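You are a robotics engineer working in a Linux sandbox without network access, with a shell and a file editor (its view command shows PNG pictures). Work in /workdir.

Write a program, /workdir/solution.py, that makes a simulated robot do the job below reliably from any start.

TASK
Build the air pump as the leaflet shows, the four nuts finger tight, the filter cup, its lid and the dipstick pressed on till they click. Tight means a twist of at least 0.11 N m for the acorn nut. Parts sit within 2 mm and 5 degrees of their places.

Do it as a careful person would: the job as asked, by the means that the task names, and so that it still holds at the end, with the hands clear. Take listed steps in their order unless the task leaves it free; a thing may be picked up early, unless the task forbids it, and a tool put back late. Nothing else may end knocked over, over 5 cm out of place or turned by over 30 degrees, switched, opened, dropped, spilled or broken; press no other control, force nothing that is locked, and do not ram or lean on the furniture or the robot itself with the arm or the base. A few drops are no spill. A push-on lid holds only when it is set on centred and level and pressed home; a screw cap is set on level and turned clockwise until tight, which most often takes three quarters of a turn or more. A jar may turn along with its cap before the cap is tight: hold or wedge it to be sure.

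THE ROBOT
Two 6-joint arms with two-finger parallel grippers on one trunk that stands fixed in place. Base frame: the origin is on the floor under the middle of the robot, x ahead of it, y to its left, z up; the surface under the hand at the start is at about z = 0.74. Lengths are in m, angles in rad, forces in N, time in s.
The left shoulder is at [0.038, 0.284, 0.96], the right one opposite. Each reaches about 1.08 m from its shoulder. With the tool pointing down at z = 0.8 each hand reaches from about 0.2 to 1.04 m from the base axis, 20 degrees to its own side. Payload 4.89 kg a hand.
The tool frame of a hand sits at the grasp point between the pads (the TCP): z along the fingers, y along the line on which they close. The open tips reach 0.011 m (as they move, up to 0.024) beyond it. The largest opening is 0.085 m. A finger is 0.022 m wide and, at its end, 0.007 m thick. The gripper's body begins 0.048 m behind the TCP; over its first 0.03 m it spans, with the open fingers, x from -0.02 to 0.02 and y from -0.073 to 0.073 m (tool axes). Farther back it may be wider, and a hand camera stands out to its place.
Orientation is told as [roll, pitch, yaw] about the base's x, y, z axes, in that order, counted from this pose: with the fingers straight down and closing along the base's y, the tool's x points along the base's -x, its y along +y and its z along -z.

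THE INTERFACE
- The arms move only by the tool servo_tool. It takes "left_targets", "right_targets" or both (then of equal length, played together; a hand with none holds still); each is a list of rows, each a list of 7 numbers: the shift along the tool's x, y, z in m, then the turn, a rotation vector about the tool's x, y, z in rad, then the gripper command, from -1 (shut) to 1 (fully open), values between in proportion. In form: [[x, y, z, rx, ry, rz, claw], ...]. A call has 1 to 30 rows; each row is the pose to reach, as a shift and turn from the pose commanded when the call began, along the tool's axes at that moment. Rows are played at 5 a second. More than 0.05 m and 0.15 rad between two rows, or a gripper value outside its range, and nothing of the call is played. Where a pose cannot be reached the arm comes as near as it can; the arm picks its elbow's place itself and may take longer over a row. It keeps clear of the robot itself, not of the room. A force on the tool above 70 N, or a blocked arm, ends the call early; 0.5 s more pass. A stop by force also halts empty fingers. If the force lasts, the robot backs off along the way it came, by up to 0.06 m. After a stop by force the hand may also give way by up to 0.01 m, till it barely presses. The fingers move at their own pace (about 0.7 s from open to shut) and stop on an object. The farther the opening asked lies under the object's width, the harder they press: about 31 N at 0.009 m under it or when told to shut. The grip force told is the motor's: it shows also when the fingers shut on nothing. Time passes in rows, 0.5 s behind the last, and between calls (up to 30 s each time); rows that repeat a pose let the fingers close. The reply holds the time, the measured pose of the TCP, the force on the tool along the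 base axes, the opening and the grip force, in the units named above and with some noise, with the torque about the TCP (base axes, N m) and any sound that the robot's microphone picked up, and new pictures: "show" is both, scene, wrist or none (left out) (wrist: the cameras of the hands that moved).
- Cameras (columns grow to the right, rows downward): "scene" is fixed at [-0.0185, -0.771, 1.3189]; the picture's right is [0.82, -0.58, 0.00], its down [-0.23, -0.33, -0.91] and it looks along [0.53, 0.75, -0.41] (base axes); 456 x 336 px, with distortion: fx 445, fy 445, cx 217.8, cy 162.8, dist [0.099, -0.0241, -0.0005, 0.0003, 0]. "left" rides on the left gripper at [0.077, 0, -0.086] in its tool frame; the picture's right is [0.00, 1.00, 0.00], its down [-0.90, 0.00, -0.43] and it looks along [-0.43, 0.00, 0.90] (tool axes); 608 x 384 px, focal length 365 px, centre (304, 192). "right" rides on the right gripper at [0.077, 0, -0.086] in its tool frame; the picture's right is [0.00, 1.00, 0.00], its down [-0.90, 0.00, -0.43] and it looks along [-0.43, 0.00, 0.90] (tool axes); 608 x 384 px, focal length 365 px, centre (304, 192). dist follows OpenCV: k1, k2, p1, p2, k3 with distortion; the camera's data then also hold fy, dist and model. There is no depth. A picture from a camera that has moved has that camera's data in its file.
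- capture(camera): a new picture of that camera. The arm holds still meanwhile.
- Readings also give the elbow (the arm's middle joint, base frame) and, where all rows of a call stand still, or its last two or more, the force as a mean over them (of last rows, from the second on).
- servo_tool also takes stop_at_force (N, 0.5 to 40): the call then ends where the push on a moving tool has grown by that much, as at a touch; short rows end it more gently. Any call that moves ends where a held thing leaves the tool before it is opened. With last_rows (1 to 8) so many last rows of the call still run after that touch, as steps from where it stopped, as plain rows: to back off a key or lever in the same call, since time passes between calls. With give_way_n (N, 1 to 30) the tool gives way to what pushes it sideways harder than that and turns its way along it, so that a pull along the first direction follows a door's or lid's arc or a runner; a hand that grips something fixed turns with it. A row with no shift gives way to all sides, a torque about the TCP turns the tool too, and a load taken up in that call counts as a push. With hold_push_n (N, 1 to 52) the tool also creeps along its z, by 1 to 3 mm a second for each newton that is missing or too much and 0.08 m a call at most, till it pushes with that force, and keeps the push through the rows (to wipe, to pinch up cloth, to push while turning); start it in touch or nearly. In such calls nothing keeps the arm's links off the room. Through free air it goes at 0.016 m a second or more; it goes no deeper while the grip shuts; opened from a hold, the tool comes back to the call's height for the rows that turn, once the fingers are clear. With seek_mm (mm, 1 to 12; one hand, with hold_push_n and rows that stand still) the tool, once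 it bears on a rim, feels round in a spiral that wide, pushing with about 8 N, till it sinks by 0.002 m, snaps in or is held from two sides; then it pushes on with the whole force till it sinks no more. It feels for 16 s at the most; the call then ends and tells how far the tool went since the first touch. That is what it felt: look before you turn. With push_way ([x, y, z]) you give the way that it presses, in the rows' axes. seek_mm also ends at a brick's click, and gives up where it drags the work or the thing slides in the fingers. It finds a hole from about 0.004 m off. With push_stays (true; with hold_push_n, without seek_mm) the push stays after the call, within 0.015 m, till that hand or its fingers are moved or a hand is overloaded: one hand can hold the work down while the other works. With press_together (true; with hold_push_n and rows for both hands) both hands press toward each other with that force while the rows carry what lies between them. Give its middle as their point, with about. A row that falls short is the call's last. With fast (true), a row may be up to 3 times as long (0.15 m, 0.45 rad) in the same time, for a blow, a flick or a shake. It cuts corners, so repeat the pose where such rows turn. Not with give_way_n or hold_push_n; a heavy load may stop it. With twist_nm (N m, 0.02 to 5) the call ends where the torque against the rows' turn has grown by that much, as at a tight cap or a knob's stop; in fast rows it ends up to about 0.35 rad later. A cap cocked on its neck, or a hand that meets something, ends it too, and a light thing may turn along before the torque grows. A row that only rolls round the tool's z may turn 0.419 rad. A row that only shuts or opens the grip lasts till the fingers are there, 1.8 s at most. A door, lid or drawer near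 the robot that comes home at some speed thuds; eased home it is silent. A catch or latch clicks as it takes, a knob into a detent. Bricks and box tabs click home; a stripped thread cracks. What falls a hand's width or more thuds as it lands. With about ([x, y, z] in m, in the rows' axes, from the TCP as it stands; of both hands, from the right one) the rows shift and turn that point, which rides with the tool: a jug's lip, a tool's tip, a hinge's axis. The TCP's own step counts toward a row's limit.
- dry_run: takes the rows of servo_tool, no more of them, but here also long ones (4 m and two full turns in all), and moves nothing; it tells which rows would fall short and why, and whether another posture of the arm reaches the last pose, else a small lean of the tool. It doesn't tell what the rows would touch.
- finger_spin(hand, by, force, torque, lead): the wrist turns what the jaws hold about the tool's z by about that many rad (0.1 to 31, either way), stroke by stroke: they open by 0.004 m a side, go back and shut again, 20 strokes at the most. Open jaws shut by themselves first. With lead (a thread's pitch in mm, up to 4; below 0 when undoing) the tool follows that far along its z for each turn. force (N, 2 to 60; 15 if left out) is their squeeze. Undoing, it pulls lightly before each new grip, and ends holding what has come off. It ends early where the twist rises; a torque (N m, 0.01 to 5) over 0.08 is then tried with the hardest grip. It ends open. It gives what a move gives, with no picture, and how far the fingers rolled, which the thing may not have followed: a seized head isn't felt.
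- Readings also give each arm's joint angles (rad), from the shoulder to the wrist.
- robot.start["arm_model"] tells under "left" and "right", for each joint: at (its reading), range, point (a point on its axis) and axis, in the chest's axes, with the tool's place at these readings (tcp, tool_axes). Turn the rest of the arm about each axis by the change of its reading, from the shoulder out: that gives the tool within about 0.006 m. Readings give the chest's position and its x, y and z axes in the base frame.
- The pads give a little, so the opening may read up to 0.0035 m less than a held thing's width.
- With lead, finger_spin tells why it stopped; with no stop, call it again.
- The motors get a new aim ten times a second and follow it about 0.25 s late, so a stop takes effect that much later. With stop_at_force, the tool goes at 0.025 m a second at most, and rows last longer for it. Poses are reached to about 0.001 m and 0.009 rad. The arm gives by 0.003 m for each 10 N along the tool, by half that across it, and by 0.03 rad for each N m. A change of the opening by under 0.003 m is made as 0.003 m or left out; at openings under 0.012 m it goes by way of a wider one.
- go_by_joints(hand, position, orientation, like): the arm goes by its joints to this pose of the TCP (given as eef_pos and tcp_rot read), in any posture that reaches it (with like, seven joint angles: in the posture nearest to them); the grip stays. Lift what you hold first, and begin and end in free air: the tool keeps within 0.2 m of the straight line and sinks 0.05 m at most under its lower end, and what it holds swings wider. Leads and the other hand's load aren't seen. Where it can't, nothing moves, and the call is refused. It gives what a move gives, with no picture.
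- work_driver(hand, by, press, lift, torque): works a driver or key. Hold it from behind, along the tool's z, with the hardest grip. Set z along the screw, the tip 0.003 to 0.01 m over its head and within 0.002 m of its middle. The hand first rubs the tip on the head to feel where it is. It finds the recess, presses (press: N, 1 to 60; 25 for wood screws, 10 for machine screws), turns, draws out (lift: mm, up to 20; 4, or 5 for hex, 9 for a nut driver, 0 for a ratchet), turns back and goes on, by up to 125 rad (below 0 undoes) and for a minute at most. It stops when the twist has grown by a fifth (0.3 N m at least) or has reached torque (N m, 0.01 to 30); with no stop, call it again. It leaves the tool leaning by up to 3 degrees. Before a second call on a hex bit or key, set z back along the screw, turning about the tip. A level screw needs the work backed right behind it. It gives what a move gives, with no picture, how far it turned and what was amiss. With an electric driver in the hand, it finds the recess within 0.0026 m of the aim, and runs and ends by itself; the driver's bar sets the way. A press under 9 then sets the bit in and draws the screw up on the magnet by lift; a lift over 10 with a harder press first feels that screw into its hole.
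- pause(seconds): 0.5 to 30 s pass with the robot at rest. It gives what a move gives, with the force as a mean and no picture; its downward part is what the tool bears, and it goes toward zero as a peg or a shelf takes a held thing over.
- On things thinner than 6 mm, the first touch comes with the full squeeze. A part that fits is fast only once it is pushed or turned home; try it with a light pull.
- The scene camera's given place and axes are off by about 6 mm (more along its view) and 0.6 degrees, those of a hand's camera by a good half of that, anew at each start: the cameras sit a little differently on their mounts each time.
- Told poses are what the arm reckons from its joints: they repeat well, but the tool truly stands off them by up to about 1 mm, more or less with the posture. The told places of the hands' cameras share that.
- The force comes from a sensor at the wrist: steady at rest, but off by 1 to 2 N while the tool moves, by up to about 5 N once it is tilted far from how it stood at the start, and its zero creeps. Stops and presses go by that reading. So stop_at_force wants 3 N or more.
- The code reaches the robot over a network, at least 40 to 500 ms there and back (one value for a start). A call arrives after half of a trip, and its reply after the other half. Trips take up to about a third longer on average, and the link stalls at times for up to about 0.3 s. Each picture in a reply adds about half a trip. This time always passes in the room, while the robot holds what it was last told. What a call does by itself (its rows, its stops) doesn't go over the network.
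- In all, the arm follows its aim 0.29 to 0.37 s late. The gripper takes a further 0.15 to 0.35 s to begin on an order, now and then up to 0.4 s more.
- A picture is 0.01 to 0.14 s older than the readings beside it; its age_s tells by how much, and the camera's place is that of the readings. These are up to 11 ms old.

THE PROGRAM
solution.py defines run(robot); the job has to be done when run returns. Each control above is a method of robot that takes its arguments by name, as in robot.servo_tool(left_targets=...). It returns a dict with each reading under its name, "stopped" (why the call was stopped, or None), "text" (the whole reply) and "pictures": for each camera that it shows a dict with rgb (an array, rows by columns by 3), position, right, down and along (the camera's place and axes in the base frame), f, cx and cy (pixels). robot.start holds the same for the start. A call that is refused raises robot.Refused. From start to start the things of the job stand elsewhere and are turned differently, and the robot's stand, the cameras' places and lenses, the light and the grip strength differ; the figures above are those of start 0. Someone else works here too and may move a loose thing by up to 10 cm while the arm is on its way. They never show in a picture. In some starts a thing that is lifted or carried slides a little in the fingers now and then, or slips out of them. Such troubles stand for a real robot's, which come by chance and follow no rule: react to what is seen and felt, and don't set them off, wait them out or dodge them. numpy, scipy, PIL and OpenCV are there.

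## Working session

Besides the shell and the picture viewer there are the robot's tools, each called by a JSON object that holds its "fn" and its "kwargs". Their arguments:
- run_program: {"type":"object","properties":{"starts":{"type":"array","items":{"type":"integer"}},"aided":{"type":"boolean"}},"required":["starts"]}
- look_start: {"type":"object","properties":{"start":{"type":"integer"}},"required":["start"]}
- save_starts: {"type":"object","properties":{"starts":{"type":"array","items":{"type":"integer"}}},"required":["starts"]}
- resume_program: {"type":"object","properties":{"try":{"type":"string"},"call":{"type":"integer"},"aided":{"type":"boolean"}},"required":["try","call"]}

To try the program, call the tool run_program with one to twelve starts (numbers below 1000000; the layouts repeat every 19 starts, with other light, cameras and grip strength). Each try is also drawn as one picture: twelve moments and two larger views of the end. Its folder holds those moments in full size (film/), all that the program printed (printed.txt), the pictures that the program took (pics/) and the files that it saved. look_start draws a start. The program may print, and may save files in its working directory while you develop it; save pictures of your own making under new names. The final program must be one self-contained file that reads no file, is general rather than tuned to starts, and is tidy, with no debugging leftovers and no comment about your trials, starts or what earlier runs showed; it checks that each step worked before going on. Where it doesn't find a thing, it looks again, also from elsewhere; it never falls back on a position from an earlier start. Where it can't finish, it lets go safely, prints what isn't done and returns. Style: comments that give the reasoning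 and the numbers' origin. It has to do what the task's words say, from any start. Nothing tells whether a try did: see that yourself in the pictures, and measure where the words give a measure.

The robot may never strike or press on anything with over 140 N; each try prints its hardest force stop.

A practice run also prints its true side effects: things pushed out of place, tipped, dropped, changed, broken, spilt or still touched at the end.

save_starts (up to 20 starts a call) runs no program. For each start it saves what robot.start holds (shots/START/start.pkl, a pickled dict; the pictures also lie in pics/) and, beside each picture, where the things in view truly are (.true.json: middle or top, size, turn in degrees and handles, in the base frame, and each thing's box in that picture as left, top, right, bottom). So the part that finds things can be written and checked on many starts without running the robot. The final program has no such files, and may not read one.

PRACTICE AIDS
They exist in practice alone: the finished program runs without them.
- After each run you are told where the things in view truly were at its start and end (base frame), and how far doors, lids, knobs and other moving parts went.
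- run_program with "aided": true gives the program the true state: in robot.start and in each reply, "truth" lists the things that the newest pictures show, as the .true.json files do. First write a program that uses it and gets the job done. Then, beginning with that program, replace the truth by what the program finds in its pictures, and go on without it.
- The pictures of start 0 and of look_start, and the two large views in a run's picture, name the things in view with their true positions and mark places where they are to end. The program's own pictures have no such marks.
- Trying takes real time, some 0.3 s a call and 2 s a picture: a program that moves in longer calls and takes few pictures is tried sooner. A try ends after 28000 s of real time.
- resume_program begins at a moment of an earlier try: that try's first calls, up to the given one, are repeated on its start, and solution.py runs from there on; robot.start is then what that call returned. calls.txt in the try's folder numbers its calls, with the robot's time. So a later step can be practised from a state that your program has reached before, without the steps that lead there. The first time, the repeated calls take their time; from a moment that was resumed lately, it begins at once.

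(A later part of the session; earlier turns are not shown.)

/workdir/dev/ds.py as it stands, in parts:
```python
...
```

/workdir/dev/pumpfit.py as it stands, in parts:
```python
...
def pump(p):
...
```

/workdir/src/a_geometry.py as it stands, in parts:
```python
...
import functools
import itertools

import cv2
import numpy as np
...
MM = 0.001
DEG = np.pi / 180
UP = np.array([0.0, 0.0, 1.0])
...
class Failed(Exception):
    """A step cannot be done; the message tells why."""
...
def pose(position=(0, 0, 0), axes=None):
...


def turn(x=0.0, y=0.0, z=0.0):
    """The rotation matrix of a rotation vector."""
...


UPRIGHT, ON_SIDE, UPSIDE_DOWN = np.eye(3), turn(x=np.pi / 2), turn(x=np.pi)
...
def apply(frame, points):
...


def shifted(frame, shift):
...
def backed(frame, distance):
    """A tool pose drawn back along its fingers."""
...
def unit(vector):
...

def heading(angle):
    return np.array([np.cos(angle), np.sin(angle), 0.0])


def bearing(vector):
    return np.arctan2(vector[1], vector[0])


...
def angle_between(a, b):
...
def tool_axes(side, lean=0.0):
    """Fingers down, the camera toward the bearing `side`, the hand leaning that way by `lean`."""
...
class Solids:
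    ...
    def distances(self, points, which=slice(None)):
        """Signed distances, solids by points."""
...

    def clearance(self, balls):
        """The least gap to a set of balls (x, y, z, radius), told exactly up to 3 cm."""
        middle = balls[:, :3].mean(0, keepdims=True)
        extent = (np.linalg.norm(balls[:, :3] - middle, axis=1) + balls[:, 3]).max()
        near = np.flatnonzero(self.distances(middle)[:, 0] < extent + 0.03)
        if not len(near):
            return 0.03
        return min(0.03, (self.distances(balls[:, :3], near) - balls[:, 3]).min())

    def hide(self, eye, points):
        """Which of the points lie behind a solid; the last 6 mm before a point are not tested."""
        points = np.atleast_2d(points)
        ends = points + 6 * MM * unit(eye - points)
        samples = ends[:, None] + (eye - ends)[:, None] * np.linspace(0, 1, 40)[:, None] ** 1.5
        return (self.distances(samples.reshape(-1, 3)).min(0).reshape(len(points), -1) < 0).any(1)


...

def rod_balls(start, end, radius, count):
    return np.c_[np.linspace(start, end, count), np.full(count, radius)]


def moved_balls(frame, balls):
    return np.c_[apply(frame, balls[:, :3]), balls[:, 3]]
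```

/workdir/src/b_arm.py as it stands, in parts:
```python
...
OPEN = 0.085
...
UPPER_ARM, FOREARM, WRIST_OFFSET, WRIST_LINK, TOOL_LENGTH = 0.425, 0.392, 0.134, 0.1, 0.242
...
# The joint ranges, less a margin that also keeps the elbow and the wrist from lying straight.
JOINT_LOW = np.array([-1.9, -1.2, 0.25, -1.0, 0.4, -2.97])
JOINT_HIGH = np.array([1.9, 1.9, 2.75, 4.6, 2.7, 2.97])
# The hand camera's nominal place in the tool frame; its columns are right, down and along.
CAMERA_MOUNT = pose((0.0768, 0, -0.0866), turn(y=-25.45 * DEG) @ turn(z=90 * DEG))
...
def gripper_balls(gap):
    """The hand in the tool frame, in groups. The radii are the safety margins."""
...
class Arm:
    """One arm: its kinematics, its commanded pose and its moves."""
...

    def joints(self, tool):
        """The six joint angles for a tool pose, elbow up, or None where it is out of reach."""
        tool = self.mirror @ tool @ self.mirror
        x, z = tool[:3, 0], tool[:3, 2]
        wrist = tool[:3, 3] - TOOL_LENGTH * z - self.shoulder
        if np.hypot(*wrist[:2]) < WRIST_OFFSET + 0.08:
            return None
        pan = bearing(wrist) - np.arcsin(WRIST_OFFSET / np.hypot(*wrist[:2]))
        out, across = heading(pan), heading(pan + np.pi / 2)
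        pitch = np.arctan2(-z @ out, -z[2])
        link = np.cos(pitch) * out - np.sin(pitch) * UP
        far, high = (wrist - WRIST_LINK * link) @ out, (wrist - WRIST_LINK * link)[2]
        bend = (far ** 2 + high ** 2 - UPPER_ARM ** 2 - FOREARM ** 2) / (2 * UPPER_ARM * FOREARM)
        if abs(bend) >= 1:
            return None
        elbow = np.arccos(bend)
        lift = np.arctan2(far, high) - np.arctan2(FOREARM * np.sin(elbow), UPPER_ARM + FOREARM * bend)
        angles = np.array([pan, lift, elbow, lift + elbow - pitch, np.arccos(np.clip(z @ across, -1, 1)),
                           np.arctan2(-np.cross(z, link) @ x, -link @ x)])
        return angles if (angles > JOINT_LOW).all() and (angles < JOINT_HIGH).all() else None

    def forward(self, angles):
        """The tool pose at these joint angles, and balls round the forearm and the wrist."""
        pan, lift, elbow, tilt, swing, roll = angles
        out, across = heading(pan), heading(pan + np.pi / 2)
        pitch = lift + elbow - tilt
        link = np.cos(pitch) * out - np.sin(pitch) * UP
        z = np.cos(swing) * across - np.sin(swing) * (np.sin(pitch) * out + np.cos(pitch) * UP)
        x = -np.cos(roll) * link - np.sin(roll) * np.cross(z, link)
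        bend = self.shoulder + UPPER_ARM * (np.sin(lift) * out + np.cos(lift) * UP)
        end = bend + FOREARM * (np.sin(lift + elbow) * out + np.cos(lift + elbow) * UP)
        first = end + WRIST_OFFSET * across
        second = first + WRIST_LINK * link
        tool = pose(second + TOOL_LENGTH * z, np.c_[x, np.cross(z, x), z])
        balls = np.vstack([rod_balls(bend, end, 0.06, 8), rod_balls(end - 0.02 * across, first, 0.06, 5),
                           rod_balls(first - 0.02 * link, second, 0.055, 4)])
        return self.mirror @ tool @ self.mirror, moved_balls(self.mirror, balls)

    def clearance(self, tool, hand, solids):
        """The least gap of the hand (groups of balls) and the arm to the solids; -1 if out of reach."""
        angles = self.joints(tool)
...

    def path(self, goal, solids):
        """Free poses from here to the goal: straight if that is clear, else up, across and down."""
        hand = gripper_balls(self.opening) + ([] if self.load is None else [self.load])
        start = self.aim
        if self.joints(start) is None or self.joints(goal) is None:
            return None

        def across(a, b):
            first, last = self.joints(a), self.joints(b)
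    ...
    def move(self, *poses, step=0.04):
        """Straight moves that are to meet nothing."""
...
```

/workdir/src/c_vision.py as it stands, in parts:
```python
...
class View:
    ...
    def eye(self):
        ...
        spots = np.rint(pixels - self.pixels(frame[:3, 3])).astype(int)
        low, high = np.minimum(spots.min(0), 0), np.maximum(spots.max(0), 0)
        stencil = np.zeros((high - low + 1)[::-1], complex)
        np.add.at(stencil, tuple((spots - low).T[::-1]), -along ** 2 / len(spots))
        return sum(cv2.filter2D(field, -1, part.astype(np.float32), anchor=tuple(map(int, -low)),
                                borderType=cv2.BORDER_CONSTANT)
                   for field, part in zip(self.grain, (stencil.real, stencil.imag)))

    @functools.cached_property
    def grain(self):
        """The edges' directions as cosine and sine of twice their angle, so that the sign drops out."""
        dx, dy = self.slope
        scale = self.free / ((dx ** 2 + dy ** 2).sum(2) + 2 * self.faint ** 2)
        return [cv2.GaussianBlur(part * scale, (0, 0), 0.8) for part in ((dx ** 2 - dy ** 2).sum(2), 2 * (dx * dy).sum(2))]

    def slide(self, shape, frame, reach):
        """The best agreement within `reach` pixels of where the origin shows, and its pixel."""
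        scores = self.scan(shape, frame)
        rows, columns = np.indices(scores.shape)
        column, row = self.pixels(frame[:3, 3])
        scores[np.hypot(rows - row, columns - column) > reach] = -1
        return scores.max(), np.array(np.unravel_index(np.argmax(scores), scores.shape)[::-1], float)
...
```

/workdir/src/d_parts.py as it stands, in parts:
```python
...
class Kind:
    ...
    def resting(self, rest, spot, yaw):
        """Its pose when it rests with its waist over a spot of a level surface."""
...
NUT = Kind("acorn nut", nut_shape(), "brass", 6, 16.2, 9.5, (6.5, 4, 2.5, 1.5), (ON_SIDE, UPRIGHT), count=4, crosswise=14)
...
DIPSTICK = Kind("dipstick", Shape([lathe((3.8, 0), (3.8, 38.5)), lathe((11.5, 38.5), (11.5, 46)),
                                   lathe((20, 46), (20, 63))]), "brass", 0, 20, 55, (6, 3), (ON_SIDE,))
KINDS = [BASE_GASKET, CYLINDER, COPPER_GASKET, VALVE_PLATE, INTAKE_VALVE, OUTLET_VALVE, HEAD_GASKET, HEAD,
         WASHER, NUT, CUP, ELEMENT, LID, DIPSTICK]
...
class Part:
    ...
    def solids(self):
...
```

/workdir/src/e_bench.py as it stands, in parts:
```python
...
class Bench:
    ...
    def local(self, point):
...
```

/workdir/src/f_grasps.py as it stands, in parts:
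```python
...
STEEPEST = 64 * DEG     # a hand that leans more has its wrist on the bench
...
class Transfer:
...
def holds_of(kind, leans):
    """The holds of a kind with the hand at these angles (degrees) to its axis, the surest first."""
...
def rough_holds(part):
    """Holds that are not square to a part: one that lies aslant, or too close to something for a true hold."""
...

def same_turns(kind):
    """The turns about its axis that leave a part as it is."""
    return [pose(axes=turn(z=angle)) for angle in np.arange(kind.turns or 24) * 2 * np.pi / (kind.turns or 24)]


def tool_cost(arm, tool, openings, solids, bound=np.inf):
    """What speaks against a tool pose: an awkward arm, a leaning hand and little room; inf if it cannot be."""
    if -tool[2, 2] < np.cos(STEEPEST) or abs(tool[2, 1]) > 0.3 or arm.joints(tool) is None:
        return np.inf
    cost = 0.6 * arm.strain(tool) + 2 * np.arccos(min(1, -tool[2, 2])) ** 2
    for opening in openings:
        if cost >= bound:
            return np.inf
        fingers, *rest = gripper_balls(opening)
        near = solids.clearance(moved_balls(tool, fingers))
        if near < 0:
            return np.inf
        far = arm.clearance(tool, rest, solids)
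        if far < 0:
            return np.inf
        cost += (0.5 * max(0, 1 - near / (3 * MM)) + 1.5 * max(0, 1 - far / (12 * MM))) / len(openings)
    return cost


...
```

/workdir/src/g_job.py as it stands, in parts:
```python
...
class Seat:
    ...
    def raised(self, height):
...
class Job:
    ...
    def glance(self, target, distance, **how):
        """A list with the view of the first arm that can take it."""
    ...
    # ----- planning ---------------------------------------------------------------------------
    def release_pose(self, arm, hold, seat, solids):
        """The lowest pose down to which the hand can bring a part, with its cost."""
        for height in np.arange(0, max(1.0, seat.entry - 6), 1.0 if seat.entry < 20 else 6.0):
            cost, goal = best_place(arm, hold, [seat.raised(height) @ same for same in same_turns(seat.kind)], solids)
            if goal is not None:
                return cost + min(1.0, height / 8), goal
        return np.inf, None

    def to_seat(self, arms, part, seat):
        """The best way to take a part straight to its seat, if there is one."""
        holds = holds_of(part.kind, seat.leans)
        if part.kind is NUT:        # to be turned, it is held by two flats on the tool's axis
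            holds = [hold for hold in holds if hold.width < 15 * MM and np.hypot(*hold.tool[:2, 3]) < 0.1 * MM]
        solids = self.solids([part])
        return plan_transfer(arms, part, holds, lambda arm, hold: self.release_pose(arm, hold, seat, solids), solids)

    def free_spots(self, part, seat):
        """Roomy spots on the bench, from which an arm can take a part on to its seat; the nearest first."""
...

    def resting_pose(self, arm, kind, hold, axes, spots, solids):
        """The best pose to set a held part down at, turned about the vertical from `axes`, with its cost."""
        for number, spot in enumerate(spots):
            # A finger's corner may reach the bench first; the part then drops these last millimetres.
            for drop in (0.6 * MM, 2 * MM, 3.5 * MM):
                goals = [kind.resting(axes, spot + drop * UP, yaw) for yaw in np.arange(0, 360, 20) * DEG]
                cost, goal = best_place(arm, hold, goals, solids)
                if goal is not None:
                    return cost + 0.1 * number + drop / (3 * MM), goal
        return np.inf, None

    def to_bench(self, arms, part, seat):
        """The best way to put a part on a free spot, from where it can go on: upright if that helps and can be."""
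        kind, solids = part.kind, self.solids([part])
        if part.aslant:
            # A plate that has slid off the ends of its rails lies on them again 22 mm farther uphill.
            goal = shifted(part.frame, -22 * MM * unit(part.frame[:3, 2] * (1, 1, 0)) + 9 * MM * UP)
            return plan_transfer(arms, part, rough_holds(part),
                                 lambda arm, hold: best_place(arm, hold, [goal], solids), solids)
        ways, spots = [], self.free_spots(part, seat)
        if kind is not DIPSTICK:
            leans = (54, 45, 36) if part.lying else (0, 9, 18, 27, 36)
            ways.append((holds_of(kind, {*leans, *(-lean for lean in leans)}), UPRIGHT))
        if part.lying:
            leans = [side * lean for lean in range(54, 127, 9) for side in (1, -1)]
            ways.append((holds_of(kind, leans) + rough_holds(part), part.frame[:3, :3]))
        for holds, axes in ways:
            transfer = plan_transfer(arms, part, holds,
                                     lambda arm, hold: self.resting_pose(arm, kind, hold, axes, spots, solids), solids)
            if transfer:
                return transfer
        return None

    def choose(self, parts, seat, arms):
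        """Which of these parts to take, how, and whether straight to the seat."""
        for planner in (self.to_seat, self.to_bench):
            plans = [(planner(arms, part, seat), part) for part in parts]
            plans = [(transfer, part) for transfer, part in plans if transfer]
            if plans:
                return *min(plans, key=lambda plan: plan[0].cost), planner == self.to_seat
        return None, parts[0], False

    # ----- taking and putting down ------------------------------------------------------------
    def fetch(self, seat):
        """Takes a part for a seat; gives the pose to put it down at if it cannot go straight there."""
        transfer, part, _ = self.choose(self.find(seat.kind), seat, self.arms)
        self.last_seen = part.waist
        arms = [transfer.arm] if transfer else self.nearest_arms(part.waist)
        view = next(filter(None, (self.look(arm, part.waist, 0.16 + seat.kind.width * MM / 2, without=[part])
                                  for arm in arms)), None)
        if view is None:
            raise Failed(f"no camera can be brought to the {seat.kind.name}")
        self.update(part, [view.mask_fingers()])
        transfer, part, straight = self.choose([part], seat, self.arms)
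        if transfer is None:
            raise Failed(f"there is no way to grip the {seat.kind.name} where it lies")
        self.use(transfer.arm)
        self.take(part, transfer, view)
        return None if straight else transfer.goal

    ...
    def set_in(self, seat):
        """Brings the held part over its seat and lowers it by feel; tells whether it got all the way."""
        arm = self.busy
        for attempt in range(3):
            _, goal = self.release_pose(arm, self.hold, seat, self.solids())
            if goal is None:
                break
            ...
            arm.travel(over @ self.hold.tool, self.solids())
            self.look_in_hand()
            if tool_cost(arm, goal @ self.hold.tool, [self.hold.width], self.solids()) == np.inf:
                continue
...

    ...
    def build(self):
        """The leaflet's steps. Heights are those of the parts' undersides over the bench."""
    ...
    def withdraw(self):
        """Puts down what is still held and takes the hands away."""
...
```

```bash
cd /workdir/dev && cat > plan.py <<'E'
"""kinematic dry run of the whole job on a saved bench"""
from env import *
import types
def load(path):
    D=pickle.load(open(path,'rb')); robot=types.SimpleNamespace(start=D['start'],Refused=KeyError)
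    j=Job(robot); j.bench=Bench(D['pump']); j.bench.fittings=D['fittings']; K={k.name:k for k in KINDS}
    j.bench.loose=[Part(K[n],f,s) for n,f,s in D['loose']]
    for a,d in zip(j.arms,D['arms']): a.mount,a.aim,a.opening=d['mount'],d['aim'],d['opening']
    j.busy=[a for a in j.arms if a.name==D['busy']][0]; return j
J=[None]; TIME=[0]
def play(self,poses,**o):
    self.aim=poses[-1]; TIME[0]+=.2*len(poses)+.9
    assert all(self.joints(p) is not None for p in poses), 'unreachable'
    return False
Arm.play=play; Arm.measured=property(lambda s:getattr(s,'aim',np.eye(4))); Arm.gap=property(lambda s:getattr(s,'fake',.085))
def grip(s,o): s.fake=o+.01 if o<s.opening else o; s.opening=min(o,OPEN)
Arm.grip=grip; Arm.force=lambda s:np.zeros(3)
Arm.picture=lambda s:types.SimpleNamespace(mask_fingers=lambda:None,eye=(s.aim@s.mount)[:3,3])
Job.update=lambda *a:None; Job.look_in_hand=lambda s:None
def seen_on(s,seat):
    assert s.glance(apply(seat.frame,seat.kind.height*UP),0.17,tilt=30); return Part(seat.kind,seat.frame)
Job.seen_on=seen_on
def lower(s,seat,goal): s.busy.play([goal@s.hold.tool]); s.busy.sounds.append('snap'); return True
Job.lower=lower
def screw_on(s,seat): s.held=s.busy.load=None; s.busy.opening=.022; s.busy.move(shifted(s.busy.aim,.025*UP)); return True
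Job.screw_on=screw_on
def feel(s,shift,f): s.play([shifted(s.aim,shift*(0.55 if abs(shift[2]+.022)<1e-9 else 1))]); return False
Arm.feel=feel
_c=Job.choose; N=[0]
def choose(s,parts,seat,arms):
    t0=time.time(); r=t,p,st=_c(s,parts,seat,arms); N[0]+=1
    tl=lambda f:'side%4.0f lean%3.0f'%(bearing(f[:3,0])/DEG,angle_between(f[:3,2],-UP)/DEG)
    if not t: print('  NONE',p.kind.name,s.bench.local(p.waist).round())
    elif N[0]%2==0 and (VERBOSE or t.cost>4 or (not st and not (p.kind is NUT and p.lying and t.goal[2,2]>.9))): print('  %-15s %s %-5s %s cost %.1f open %2.0f pick %s %s place %s %s %.1fs'%(p.kind.name,'seat ' if st else 'bench',t.arm.name,'rough'*t.hold.rough,t.cost,t.opening/MM,s.bench.local(p.waist).round(),tl(p.frame@t.hold.tool),'+%.0f'%((t.goal[2,3]-seat.frame[2,3])/MM) if st else s.bench.local(t.goal[:3,3]).round(),tl(t.goal@t.hold.tool),time.time()-t0),flush=True)
    return r
Job.choose=choose
def find(s,kind):
    p=[p for p in s.bench.loose if p.kind is kind]
    if not p: raise Failed('missing '+kind.name)
    return p
Job.find=find
VERBOSE='-v' in sys.argv
if __name__=='__main__':
    for path in sys.argv[1:]:
        if path=='-v': continue
        j=load(glob.glob('/workdir/runs/%s/bench.pkl'%path)[0]); t=time.time(); print(path,j.bench.pump[:2,3]); TIME[0]=N[0]=0
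        try: j.build(); j.withdraw()
        except Failed as e: print('  FAILED',e)
        print('  cpu %.0f sim %.0f'%(time.time()-t,TIME[0]))
E
timeout 550 python3 plan.py -v 015_start2
```

```text
015_start2 [0.49 0.03]
  base gasket     seat  right  cost 2.0 open 70 pick [ 46. 206.  21.] side -89 lean  8 place +48 side -90 lean  9 5.1s
  finned cylinder seat  left   cost 0.5 open 70 pick [ -99. -136.   50.] side  91 lean  0 place +0 side  90 lean  0 0.3s
  copper gasket   seat  right  cost 1.3 open 70 pick [-40. 315.  21.] side -86 lean  1 place +6 side -90 lean  0 0.7s
  valve plate     seat  right  cost 1.0 open 70 pick [-51. 204.  24.] side -85 lean  0 place +0 side -90 lean  0 0.4s
  intake valve    seat  right  cost 1.9 open 29 pick [ 67. -86.   9.] side -90 lean  9 place +0 side -90 lean  9 9.2s
  outlet valve    seat  left   cost 2.8 open 29 pick [-81.  22.   9.] side 165 lean  9 place +0 side  90 lean  9 4.9s
  head gasket     seat  left   cost 1.1 open 70 pick [ 39. 314.  22.] side -90 lean  1 place +6 side  90 lean  0 1.7s
  cylinder head   seat  right  cost 0.1 open 70 pick [-173.  336.   17.] side -23 lean  0 place +0 side  90 lean  0 0.0s
  washer          seat  right  cost 0.7 open 29 pick [  45. -245.   21.] side-165 lean  0 place +3 side-150 lean  0 2.7s
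  washer          seat  left   cost 0.7 open 29 pick [  45. -195.   21.] side 135 lean  0 place +3 side 150 lean  0 3.6s
  washer          seat  left   cost 0.7 open 29 pick [  45. -295.   21.] side 105 lean  0 place +3 side 150 lean  0 3.0s
  washer          seat  right  cost 0.7 open 29 pick [  45. -145.   21.] side-150 lean  0 place +3 side-150 lean  0 3.7s
  acorn nut       bench right rough cost 6.0 open 34 pick [-51.  83.   7.] side 105 lean 15 place [-177.  156.    8.] side-155 lean 15 4.6s
  acorn nut       bench right  cost 0.8 open 28 pick [-170.  150.    7.] side -39 lean  0 place [-165.  158.    8.] side-119 lean  0 1.0s
  acorn nut       bench left   cost 7.0 open 28 pick [-163.   71.    8.] side-121 lean 36 place [-155.   75.    3.] side-130 lean 54 8.8s
  acorn nut       seat  left   cost 0.1 open 26 pick [-155.   75.    9.] side 140 lean  0 place +0 side 180 lean  0 0.0s
  acorn nut       bench right  cost 7.2 open 28 pick [-134.    2.    7.] side -77 lean 36 place [-140.    0.    3.] side 110 lean 54 5.1s
  acorn nut       seat  left   cost 0.1 open 26 pick [-140.   -0.    9.] side 140 lean  0 place +0 side 120 lean  0 0.0s
  acorn nut       bench right  cost 7.3 open 28 pick [-170.  150.    7.] side-119 lean 36 place [-170.  150.    3.] side 110 lean 54 2.1s
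  acorn nut       seat  left   cost 0.2 open 26 pick [-170.  150.   10.] side 140 lean  0 place +0 side 120 lean  0 0.0s
  acorn nut       bench left   cost 8.1 open 28 pick [  25. -412.    7.] side 152 lean 36 place [ -50. -300.    3.] side  10 lean 54 4.4s
Trying again: the left hand has no free way.
  acorn nut       bench left   cost 7.7 open 28 pick [ -50. -300.    7.] side-168 lean 36 place [ -50. -300.    3.] side  10 lean 54 2.2s
Trying again: the left hand has no free way.
  acorn nut       bench left   cost 7.7 open 28 pick [ -50. -300.    7.] side-168 lean 36 place [ -50. -300.    3.] side  10 lean 54 2.9s
Trying again: the left hand has no free way.
  acorn nut       bench left   cost 7.7 open 28 pick [ -50. -300.    7.] side-168 lean 36 place [ -50. -300.    3.] side  10 lean 54 3.8s
Trying again: the left hand has no free way.
  acorn nut       bench left   cost 7.7 open 28 pick [ -50. -300.    7.] side-168 lean 36 place [ -50. -300.    3.] side  10 lean 54 2.8s
Trying again: the left hand has no free way.
  acorn nut       bench left   cost 7.7 open 28 pick [ -50. -300.    7.] side-168 lean 36 place [ -50. -300.    3.] side  10 lean 54 2.5s
Trying again: the left hand has no free way.
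  acorn nut       bench left   cost 7.7 open 28 pick [ -50. -300.    7.] side-168 lean 36 place [ -50. -300.    3.] side  10 lean 54 2.3s
Trying again: the left hand has no free way.
  acorn nut       bench left   cost 7.7 open 28 pick [ -50. -300.    7.] side-168 lean 36 place [ -50. -300.    3.] side  10 lean 54 2.9s
Trying again: the left hand has no free way.
  acorn nut       bench left   cost 7.7 open 28 pick [ -50. -300.    7.] side-168 lean 36 place [ -50. -300.    3.] side  10 lean 54 2.8s
Trying again: the left hand has no free way.
  acorn nut       bench left   cost 7.7 open 28 pick [ -50. -300.    7.] side-168 lean 36 place [ -50. -300.    3.] side  10 lean 54 2.4s
Trying again: the left hand has no free way.
  acorn nut       bench left   cost 7.7 open 28 pick [ -50. -300.    7.] side-168 lean 36 place [ -50. -300.    3.] side  10 lean 54 2.5s
Trying again: the left hand has no free way.
  acorn nut       bench left   cost 7.7 open 28 pick [ -50. -300.    7.] side-168 lean 36 place [ -50. -300.    3.] side  10 lean 54 2.8s
Trying again: the left hand has no free way.
  FAILED the acorn nut could not be fitted
  cpu 345 sim 736
```

```bash
cd /workdir/dev && cat > t16.py <<'E'
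from plan import *
import cProfile,pstats
j=load('/workdir/runs/015_start2/bench.pkl')
_i=Job.install
def inst(s,seat):
    if seat.kind is NUT and sum(p.kind is NUT for p in s.bench.built)==1: raise Failed('x')
    return _i(s,seat)
Job.install=inst
pr=cProfile.Profile(); pr.enable()
try: j.build()
except Failed: pass
pr.disable(); pstats.Stats(pr).sort_stats('cumtime').print_stats(28)
E
timeout 550 python3 t16.py | cut -c1-150 | grep -v '^$'
```

```text
  acorn nut       bench right rough cost 6.0 open 34 pick [-51.  83.   7.] side 105 lean 15 place [-177.  156.    8.] side-155 lean 15 3.0s
  acorn nut       bench right  cost 0.8 open 28 pick [-170.  150.    7.] side -39 lean  0 place [-165.  158.    8.] side-119 lean  0 3.4s
  acorn nut       bench left   cost 7.0 open 28 pick [-163.   71.    8.] side-121 lean 36 place [-155.   75.    3.] side-130 lean 54 16.4s
         78003680 function calls (78003458 primitive calls) in 237.060 seconds
   Ordered by: cumulative time
   List reduced from 293 to 28 due to restriction <28>
   ncalls  tottime  percall  cumtime  percall filename:lineno(function)
        1    0.000    0.000  237.089  237.089 /workdir/src/g_job.py:486(build)
       14    0.000    0.000  237.087   16.935 /workdir/dev/t16.py:5(inst)
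       13    0.001    0.000  237.087   18.237 /workdir/src/g_job.py:468(install)
       16    0.001    0.000  224.735   14.046 /workdir/src/g_job.py:251(fetch)
       32    0.001    0.000  200.414    6.263 /workdir/dev/plan.py:30(choose)
       32    0.037    0.001  200.405    6.263 /workdir/src/g_job.py:241(choose)
       69    0.079    0.001  197.759    2.866 /workdir/src/f_grasps.py:117(plan_transfer)
   178502    3.975    0.000  182.064    0.001 /workdir/src/f_grasps.py:73(tool_cost)
     8554    1.124    0.000  131.242    0.015 /workdir/src/f_grasps.py:107(best_place)
       15    0.004    0.000  124.014    8.268 /workdir/src/g_job.py:219(to_bench)
      290    0.006    0.000  103.141    0.356 /workdir/src/g_job.py:236(<lambda>)
      290    0.734    0.003  103.136    0.356 /workdir/src/g_job.py:208(resting_pose)
   359213   29.519    0.000   79.777    0.000 /workdir/src/b_arm.py:72(joints)
   242746    7.738    0.000   77.332    0.000 /workdir/src/a_geometry.py:114(clearance)
    34856    1.207    0.000   76.704    0.002 /workdir/src/b_arm.py:110(clearance)
       50    0.004    0.000   76.353    1.527 /workdir/src/g_job.py:181(to_seat)
    11906    1.291    0.000   58.609    0.005 /workdir/src/f_grasps.py:92(best_pick)
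   471993   50.652    0.000   51.506    0.000 /workdir/src/a_geometry.py:105(distances)
      717    0.137    0.000   37.138    0.052 /workdir/src/g_job.py:173(release_pose)
      704    0.003    0.000   35.929    0.051 /workdir/src/g_job.py:187(<lambda>)
    50507    4.726    0.000   33.108    0.001 /workdir/src/b_arm.py:93(forward)
   144831    1.584    0.000   30.997    0.000 /workdir/src/b_arm.py:125(strain)
       97    0.048    0.000   29.285    0.302 /workdir/src/b_arm.py:131(path)
        6    0.000    0.000   27.179    4.530 /workdir/src/g_job.py:492(stack)
       29    0.137    0.005   25.876    0.892 /workdir/src/g_job.py:45(look)
       68    0.011    0.000   22.721    0.334 /workdir/src/b_arm.py:169(travel)
```

```bash
cd /workdir && python3 - <<'E'
p='/workdir/src/a_geometry.py'; s=open(p).read()
s=s.replace("import itertools\n","import itertools\nimport math\n")
old=s[s.index("    def clearance(self, balls):"):s.index("    def hide(self")]
new='''    def clearance(self, balls):
        """The least gap to a set of balls (x, y, z, radius), or to each of a stack of sets; 3 cm at most."""
        flat = balls.reshape(-1, 4)
        low, high = flat[:, :3].min(0), flat[:, :3].max(0)
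        extent = math.dist(low, high) / 2 + flat[:, 3].max()
        near = np.flatnonzero(self.distances((low + high)[None] / 2)[:, 0] < extent + 0.03)
        gaps = (self.distances(flat[:, :3], near) - flat[:, 3]).min(0, initial=0.03)
        return gaps.reshape(balls.shape[:-1]).min(-1)

'''
s=s.replace(old,new)
old=s[s.index("def moved_balls("):]
new='''def moved_balls(frames, balls):
    """Balls carried to a pose, or to each of a stack of poses."""
    moved = np.empty(frames.shape[:-2] + balls.shape)
    moved[..., :3] = balls[:, :3] @ frames[..., :3, :3].swapaxes(-1, -2) + frames[..., None, :3, 3]
    moved[..., 3] = balls[:, 3]
    return moved
'''
s=s.replace(old,new)
s=s.replace('''def rod_balls(start, end, radius, count):
    return np.c_[np.linspace(start, end, count), np.full(count, radius)]
''','''def rod_balls(start, end, radius, count):
    start, end = np.append(start, radius), np.append(end, radius)
    return start + (end - start) * (np.arange(count) / (count - 1))[:, None]
''')
s=s.replace('''def heading(angle):
    return np.array([np.cos(angle), np.sin(angle), 0.0])


def bearing(vector):
    return np.arctan2(vector[1], vector[0])
''','''def heading(angle):
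    return np.array([math.cos(angle), math.sin(angle), 0.0])


def bearing(vector):
    return math.atan2(vector[1], vector[0])
''')
open(p,'w').write(s)

p='/workdir/src/b_arm.py'; s=open(p).read()
old=s[s.index("    def joints(self, tool):"):s.index("    def path(self")]
new='''    def joints(self, tool):
        """The six joint angles for a tool pose, elbow up, or None where it is out of reach."""
        tool = self.mirror @ tool @ self.mirror
        wrist = tool[:3, 3] - TOOL_LENGTH * tool[:3, 2] - self.shoulder
        radius = math.hypot(wrist[0], wrist[1])
        if radius < WRIST_OFFSET + 0.08:
            return None
        pan = bearing(wrist) - math.asin(WRIST_OFFSET / radius)
        out, across = (np.array([heading(pan), heading(pan + np.pi / 2)]) @ tool[:3, :3]).tolist()
        pitch = math.atan2(-out[2], -tool[2, 2])
        link = [math.cos(pitch) * out[axis] - math.sin(pitch) * tool[2, axis] for axis in (0, 1)]
        far = math.sqrt(radius ** 2 - WRIST_OFFSET ** 2) - WRIST_LINK * math.cos(pitch)
        high = wrist[2] + WRIST_LINK * math.sin(pitch)
        bend = (far ** 2 + high ** 2 - UPPER_ARM ** 2 - FOREARM ** 2) / (2 * UPPER_ARM * FOREARM)
        if abs(bend) >= 1:
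            return None
        elbow = math.acos(bend)
        lift = math.atan2(far, high) - math.atan2(FOREARM * math.sin(elbow), UPPER_ARM + FOREARM * bend)
        angles = (pan, lift, elbow, lift + elbow - pitch, math.acos(max(-1, min(1, across[2]))),
                  math.atan2(link[1], -link[0]))
        inside = all(low < angle < high for angle, (low, high) in zip(angles, JOINT_RANGES))
        return np.array(angles) if inside else None

    def forward(self, angles):
        """The tool pose at these joint angles, and balls round the forearm and the wrist."""
        pan, lift, elbow, tilt, swing, roll = angles
        out, across = heading(pan), heading(pan + np.pi / 2)

        def limb(angle):
            return math.sin(angle) * out + math.cos(angle) * UP

        pitch = lift + elbow - tilt
        link = limb(pitch + np.pi / 2)
        z = math.cos(swing) * across - math.sin(swing) * limb(pitch)
        third = -math.cos(swing) * limb(pitch) - math.sin(swing) * across
        x, y = -math.cos(roll) * link - math.sin(roll) * third, math.sin(roll) * link - math.cos(roll) * third
        bend = self.shoulder + UPPER_ARM * limb(lift)
        end = bend + FOREARM * limb(lift + elbow)
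        first = end + WRIST_OFFSET * across
        second = first + WRIST_LINK * link
        tool = pose(second + TOOL_LENGTH * z, np.array([x, y, z]).T)
        balls = np.vstack([rod_balls(bend, end, 0.06, 8), rod_balls(end - 0.02 * across, first, 0.06, 5),
                           rod_balls(first - 0.02 * link, second, 0.055, 4)])
        return self.mirror @ tool @ self.mirror, moved_balls(self.mirror, balls)

    def clearance(self, tool, hand, solids):
        """The least gap of the hand (groups of balls) and the arm to the solids; -1 if out of reach."""
        angles = self.joints(tool)
        if angles is None:
            return -1.0
        links = self.forward(angles)[1]
        # The hand must not fold back onto its own forearm either.
        body = apply(tool, [(0, 0, 0), (0, 0, -0.08), (0.08, 0, -0.1)])
        least = np.linalg.norm(body[:, None] - links[:10, :3], axis=2).min() - 0.125
        for balls in [moved_balls(tool, group) for group in hand] + [links]:
            least = min(least, solids.clearance(balls))
            if least < -0.01:
                break
        return least

    def strain(self, tool):
        """How awkward a pose is: 0 with a level wrist and a well bent elbow, inf out of reach."""
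        angles = self.joints(tool)
        if angles is None:
            return np.inf
        _, lift, elbow, tilt, swing, roll = angles.tolist()
        return ((lift + elbow - tilt) ** 2 + 0.5 * (swing - np.pi / 2) ** 2 + 0.03 * roll ** 2
                + 2 * max(0.0, 0.8 - elbow) + max(0.0, elbow - 2.4))

'''
s=s.replace(old,new)
s=s.replace('''JOINT_LOW = np.array([-1.9, -1.2, 0.25, -1.0, 0.4, -2.97])
JOINT_HIGH = np.array([1.9, 1.9, 2.75, 4.6, 2.7, 2.97])
''','''JOINT_RANGES = [(-1.9, 1.9), (-1.2, 1.9), (0.25, 2.75), (-1.0, 4.6), (0.4, 2.7), (-2.97, 2.97)]
''')
open('/workdir/dev/b_old.txt','w').write(open(p).read())
open(p,'w').write(s)
E
cd dev && cat > t17.py <<'E'
from plan import *
j=load('/workdir/runs/015_start2/bench.pkl')
G=dict(globals()); exec(open('b_old.txt').read(),G)
rng=np.random.default_rng(0); worst=0; n=0
for a in j.arms:
    o=G['Arm'](j.robot,a.name)
    for _ in range(2000):
        t=pose(rng.uniform((.2,-.5,.75),(.9,.5,1.1)),tool_axes(rng.uniform(0,7),rng.uniform(-1,1))@turn(x=rng.uniform(-.3,.3)))
        q,r=a.joints(t),o.joints(t)
        assert (q is None)==(r is None)
        if q is not None: n+=1; worst=max(worst,abs(q-r).max(),abs(a.forward(q)[0]-t).max(),abs(a.forward(q)[1]-o.forward(q)[1]).max())
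print(n,worst)
E
python3 t17.py
```

```text
2603 2.6645352591003757e-15
```

```bash
cd /workdir && python3 - <<'E'
p='/workdir/src/f_grasps.py'; s=open(p).read()
old=s[s.index("def tool_cost("):]
new='''def cheapest(arm, tools, openings, solids, bound=np.inf):
    """The cost and number of the tool pose with least against it: an awkward arm, a leaning hand, little room.

    The cost is inf if none can be had at all the openings for less than `bound`.
    """
    tools = np.array(tools)
    leans = np.arccos(np.minimum(1, -tools[:, 2, 2].clip(-1)))
    # The two fingers have to reach down about equally far.
    costs = np.array([2 * lean ** 2 + 0.6 * arm.strain(tool) if lean < STEEPEST and abs(tool[2, 1]) < 0.25 else np.inf
                      for tool, lean in zip(tools, leans)])
    hands = [gripper_balls(round(opening, 4)) for opening in openings]
    groups = ([(fingers, 3 * MM, 0.25) for fingers, _, _ in hands] + [(links, 12 * MM, 0.5) for _, links, _ in hands]
              + [(hands[0][2], 12 * MM, 1.0)])
    for balls, ample, weight in groups:
        alive = np.flatnonzero(costs < bound)
        if len(alive):
            room = solids.clearance(moved_balls(tools[alive], balls))
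            costs[alive] += np.where(room < 0, np.inf, weight * np.maximum(0, 1 - room / ample))
    for number in np.argsort(costs):
        # The arm also has to be able to come and go, along the fingers and upward.
        tool = tools[number]
        if costs[number] < bound and all(arm.clearance(near, [], solids) > 0.005
                                         for near in (tool, backed(tool, 0.06), shifted(tool, 0.04 * UP))):
            return costs[number], number
    return np.inf, None


def best_pick(arm, part, hold, solids, bound):
    """The cheapest of a hold's equal turns on a part as it lies: the cost, the turned hold, the opening."""
    best = np.inf, hold, OPEN
    turned = [same @ hold.tool for same in ([np.eye(4)] if hold.rough else same_turns(part.kind))]
    for margin, extra in ((6 * MM, 0), (3 * MM, 0.8)):      # between each pad and the part, before they close
        opening = min(OPEN, hold.width + 2 * margin)
        cost, number = cheapest(arm, part.frame @ turned, (opening, hold.width), solids, min(bound, best[0]) - extra)
        if number is not None:
            best = cost + extra, dataclasses.replace(hold, tool=turned[number]), opening
    return best


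def best_place(arm, hold, goals, solids):
    """The cheapest of some poses to let a held part go at, and its cost."""
    cost, number = cheapest(arm, goals @ hold.tool, (min(OPEN, hold.width + 7 * MM), hold.width), solids)
    return cost, None if number is None else goals[number]


def plan_transfer(arms, part, holds, place, solids):
    """A cheap way to take a part with one of the holds; `place` gives the cost and pose of letting it go.

    The first arm is preferred. The surest holds come first, so the search ends after a few finds.
    """
    best, finds = Transfer(None, None, OPEN, None, np.inf), 0
    for hold, (rank, arm) in itertools.product(holds, enumerate(arms)):
        if hold.cost >= best.cost - 0.3 or finds == 12:
            break
        cost = hold.cost + 0.6 * rank
        pick_cost, turned, opening = best_pick(arm, part, hold, solids, best.cost - cost)
        if pick_cost < np.inf:
            place_cost, goal = place(arm, turned)
            finds += goal is not None
            if cost + pick_cost + place_cost < best.cost:
                best = Transfer(arm, turned, opening, goal, cost + pick_cost + place_cost)
    return best if finds else None
'''
s=s.replace(old,new)
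s=s.replace('''def same_turns(kind):
    """The turns about its axis that leave a part as it is."""
    return [pose(axes=turn(z=angle)) for angle in np.arange(kind.turns or 24) * 2 * np.pi / (kind.turns or 24)]
''','''@functools.cache
def same_turns(kind):
    """The turns about its axis that leave a part as it is."""
    count = kind.turns or 24
    return np.array([pose(axes=turn(z=2 * np.pi * step / count)) for step in range(count)])
''')
s=s.replace("turned = [same @ hold.tool for same in ([np.eye(4)] if hold.rough else same_turns(part.kind))]","turned = hold.tool[None] if hold.rough else same_turns(part.kind) @ hold.tool")
open(p,'w').write(s)

p='/workdir/src/g_job.py'; s=open(p).read()
old=s[s.index("    def release_pose(self"):s.index("    def to_seat(self")]
new='''    def release_pose(self, arm, hold, seat, solids):
        """The lowest pose down to which the hand can bring a part, with its cost."""
        for height in np.arange(0, max(1.0, seat.entry - 6), 1.0 if seat.entry < 20 else 4.0):
            cost, goal = best_place(arm, hold, seat.raised(height) @ same_turns(seat.kind), solids)
            if goal is not None:
                return cost + min(1.0, height / 8), goal
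        return np.inf, None

'''
s=s.replace(old,new)
old=s[s.index("    def resting_pose(self"):s.index("    # ----- taking and putting down")]
new='''    def resting_pose(self, arm, kind, hold, axes, spots, solids):
        """The best pose to set a held part down at, turned about the vertical from `axes`, with its cost."""
        at_rest = kind.resting(axes, np.zeros(3), 0)
        # A finger's corner may reach the bench first; the part then drops these last millimetres.
        hand = moved_balls(at_rest @ hold.tool, np.vstack(gripper_balls(hold.width)))
        drop = max(0.6 * MM, 0.2 * MM - (hand[:, 2] - hand[:, 3]).min())
        turned = np.array([pose(axes=turn(z=yaw)) for yaw in np.arange(0, 360, 20) * DEG]) @ at_rest
        for number, spot in enumerate(spots if drop < 3.5 * MM else ()):
            cost, goal = best_place(arm, hold, pose(spot + drop * UP) @ turned, solids)
            if goal is not None:
                return cost + 0.1 * number + drop / (3 * MM), goal
        return np.inf, None

    def to_bench(self, arms, part, seat, holds, axes):
        spots, solids = self.free_spots(part, seat), self.solids([part])
        return plan_transfer(arms, part, holds,
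                             lambda arm, hold: self.resting_pose(arm, part.kind, hold, axes, spots, solids), solids)

    def to_stand(self, arms, part, seat):
        """The best way to stand a part upright where it is easily taken again."""
        if part.kind is DIPSTICK:
            return None
        if part.aslant:
            # A plate that has slid off the ends of its rails lies on them again 22 mm farther uphill.
            goal = shifted(part.frame, -22 * MM * unit(part.frame[:3, 2] * (1, 1, 0)) + 9 * MM * UP)
            solids = self.solids([part])
            return plan_transfer(arms, part, rough_holds(part),
                                 lambda arm, hold: best_place(arm, hold, goal[None], solids), solids)
        # A lying part is taken with the hand leaning one way and let go with it leaning the other way.
        leans = (54, -54, 45, -45, 36, -36) if part.lying else (0, 9, -9, 18, -18, 27, -27, 36, -36)
        return self.to_bench(arms, part, seat, holds_of(part.kind, leans), UPRIGHT)

    def to_open_spot(self, arms, part, seat):
        """The best way to get a lying part out of a corner in which the hand cannot lean enough."""
        holds = holds_of(part.kind, [side * lean for lean in range(54, 127, 9) for side in (1, -1)])
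        return self.to_bench(arms, part, seat, holds + rough_holds(part), part.frame[:3, :3]) if part.lying else None

    def choose(self, parts, seat):
        """Which of these parts to take, how, and whether straight to the seat."""
        arms = sorted(self.arms, key=lambda arm: arm is not self.busy)
        for planner in (self.to_seat, self.to_stand, self.to_open_spot):
            for part in sorted(parts, key=lambda part: part.lying):
                transfer = planner(arms, part, seat)
                if transfer:
                    return transfer, part, planner == self.to_seat
        return None, parts[0], False

'''
s=s.replace(old,new)
s=s.replace("self.choose(self.find(seat.kind), seat, self.arms)","self.choose(self.find(seat.kind), seat)").replace("self.choose([part], seat, self.arms)","self.choose([part], seat)")
s=s.replace("if tool_cost(arm, goal @ self.hold.tool, [self.hold.width], self.solids()) == np.inf:","if best_place(arm, self.hold, goal[None], self.solids())[1] is None:")
open(p,'w').write(s)
for p in ('/workdir/dev/plan.py','/workdir/dev/log.py'):
    s=open(p).read().replace("parts,seat,arms","parts,seat"); open(p,'w').write(s)
E
cd dev; timeout 550 python3 plan.py -v 015_start2
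```

```text
015_start2 [0.49 0.03]
  base gasket     seat  right  cost 2.2 open 70 pick [ 46. 206.  21.] side -89 lean  1 place +20 side -90 lean  0 0.3s
  finned cylinder seat  right  cost 0.6 open 70 pick [ -99. -136.   50.] side -89 lean  0 place +0 side -90 lean  0 0.0s
  copper gasket   seat  right  cost 1.3 open 70 pick [-40. 315.  21.] side -86 lean  1 place +8 side -90 lean  0 0.1s
  valve plate     seat  right  cost 0.8 open 70 pick [-51. 204.  24.] side -85 lean  0 place +4 side -90 lean  0 0.1s
  intake valve    seat  right  cost 1.6 open 29 pick [ 67. -86.   9.] side -90 lean  9 place +0 side -90 lean  9 1.6s
  outlet valve    seat  right  cost 2.6 open 29 pick [-81.  22.   9.] side 150 lean  9 place +0 side  90 lean  9 1.6s
  head gasket     seat  right  cost 1.5 open 70 pick [ 39. 314.  22.] side -90 lean  1 place +8 side -90 lean  0 0.1s
Trying again: the right hand has no free way.
  FAILED there is no place to put the head gasket down
  cpu 16 sim 151
```

```bash
cd /workdir/dev && cat >> plan.py <<'E'
E
python3 - <<'E'
s=open('/workdir/dev/plan.py').read()
s=s.replace("VERBOSE='-v'",'''_tr=Arm.travel
def travel(s,goal,solids):
    try: _tr(s,goal,solids)
    except Mishap:
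        hand=gripper_balls(s.opening)+([] if s.load is None else [s.load]); print('  NOWAY',s.name,s.aim[:3,3],goal[:3,3],s.joints(s.aim),s.joints(goal))
        for t in (s.aim,goal): print('   ',[round(solids.clearance(moved_balls(t,g))/MM,1) for g in hand],s.clearance(t,[],solids)/MM,'up',[round(s.clearance(shifted(t,h*UP),hand,solids)/MM,1) for h in (0,.01,.02,.04,.08,.13,.2,.3)],'back',[round(s.clearance(backed(t,h),hand,solids)/MM,1) for h in (.01,.02,.04,.08,.13,.2,.3)])
        raise
Arm.travel=travel
VERBOSE='-v\'''')
open('/workdir/dev/plan.py','w').write(s)
E
timeout 550 python3 plan.py 015_start2
```

```text
015_start2 [0.49 0.03]
  NOWAY right [0.53 0.34 0.8 ] [0.49 0.03 0.96] [ 0.87  1.23  0.48  1.7   1.57 -0.7 ] [ 0.59  0.36  1.63  1.98  1.57 -0.98]
    [np.float64(30.0), np.float64(30.0), np.float64(30.0), np.float64(30.0)] 30.0 up [np.float64(30.0), np.float64(30.0), np.float64(30.0), np.float64(30.0), np.float64(30.0), -1000.0, -1000.0, -1000.0] back [np.float64(30.0), np.float64(30.0), np.float64(30.0), np.float64(30.0), -1000.0, -1000.0, -1000.0]
    [np.float64(16.2), np.float64(30.0), np.float64(30.0), np.float64(6.0)] 30.0 up [np.float64(6.0), np.float64(16.0), np.float64(26.0), np.float64(30.0), np.float64(30.0), np.float64(30.0), np.float64(30.0), np.float64(30.0)] back [np.float64(16.0), np.float64(26.0), np.float64(30.0), np.float64(30.0), np.float64(30.0), np.float64(30.0), np.float64(30.0)]
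Trying again: the right hand has no free way.
  FAILED there is no place to put the head gasket down
  cpu 16 sim 151
```

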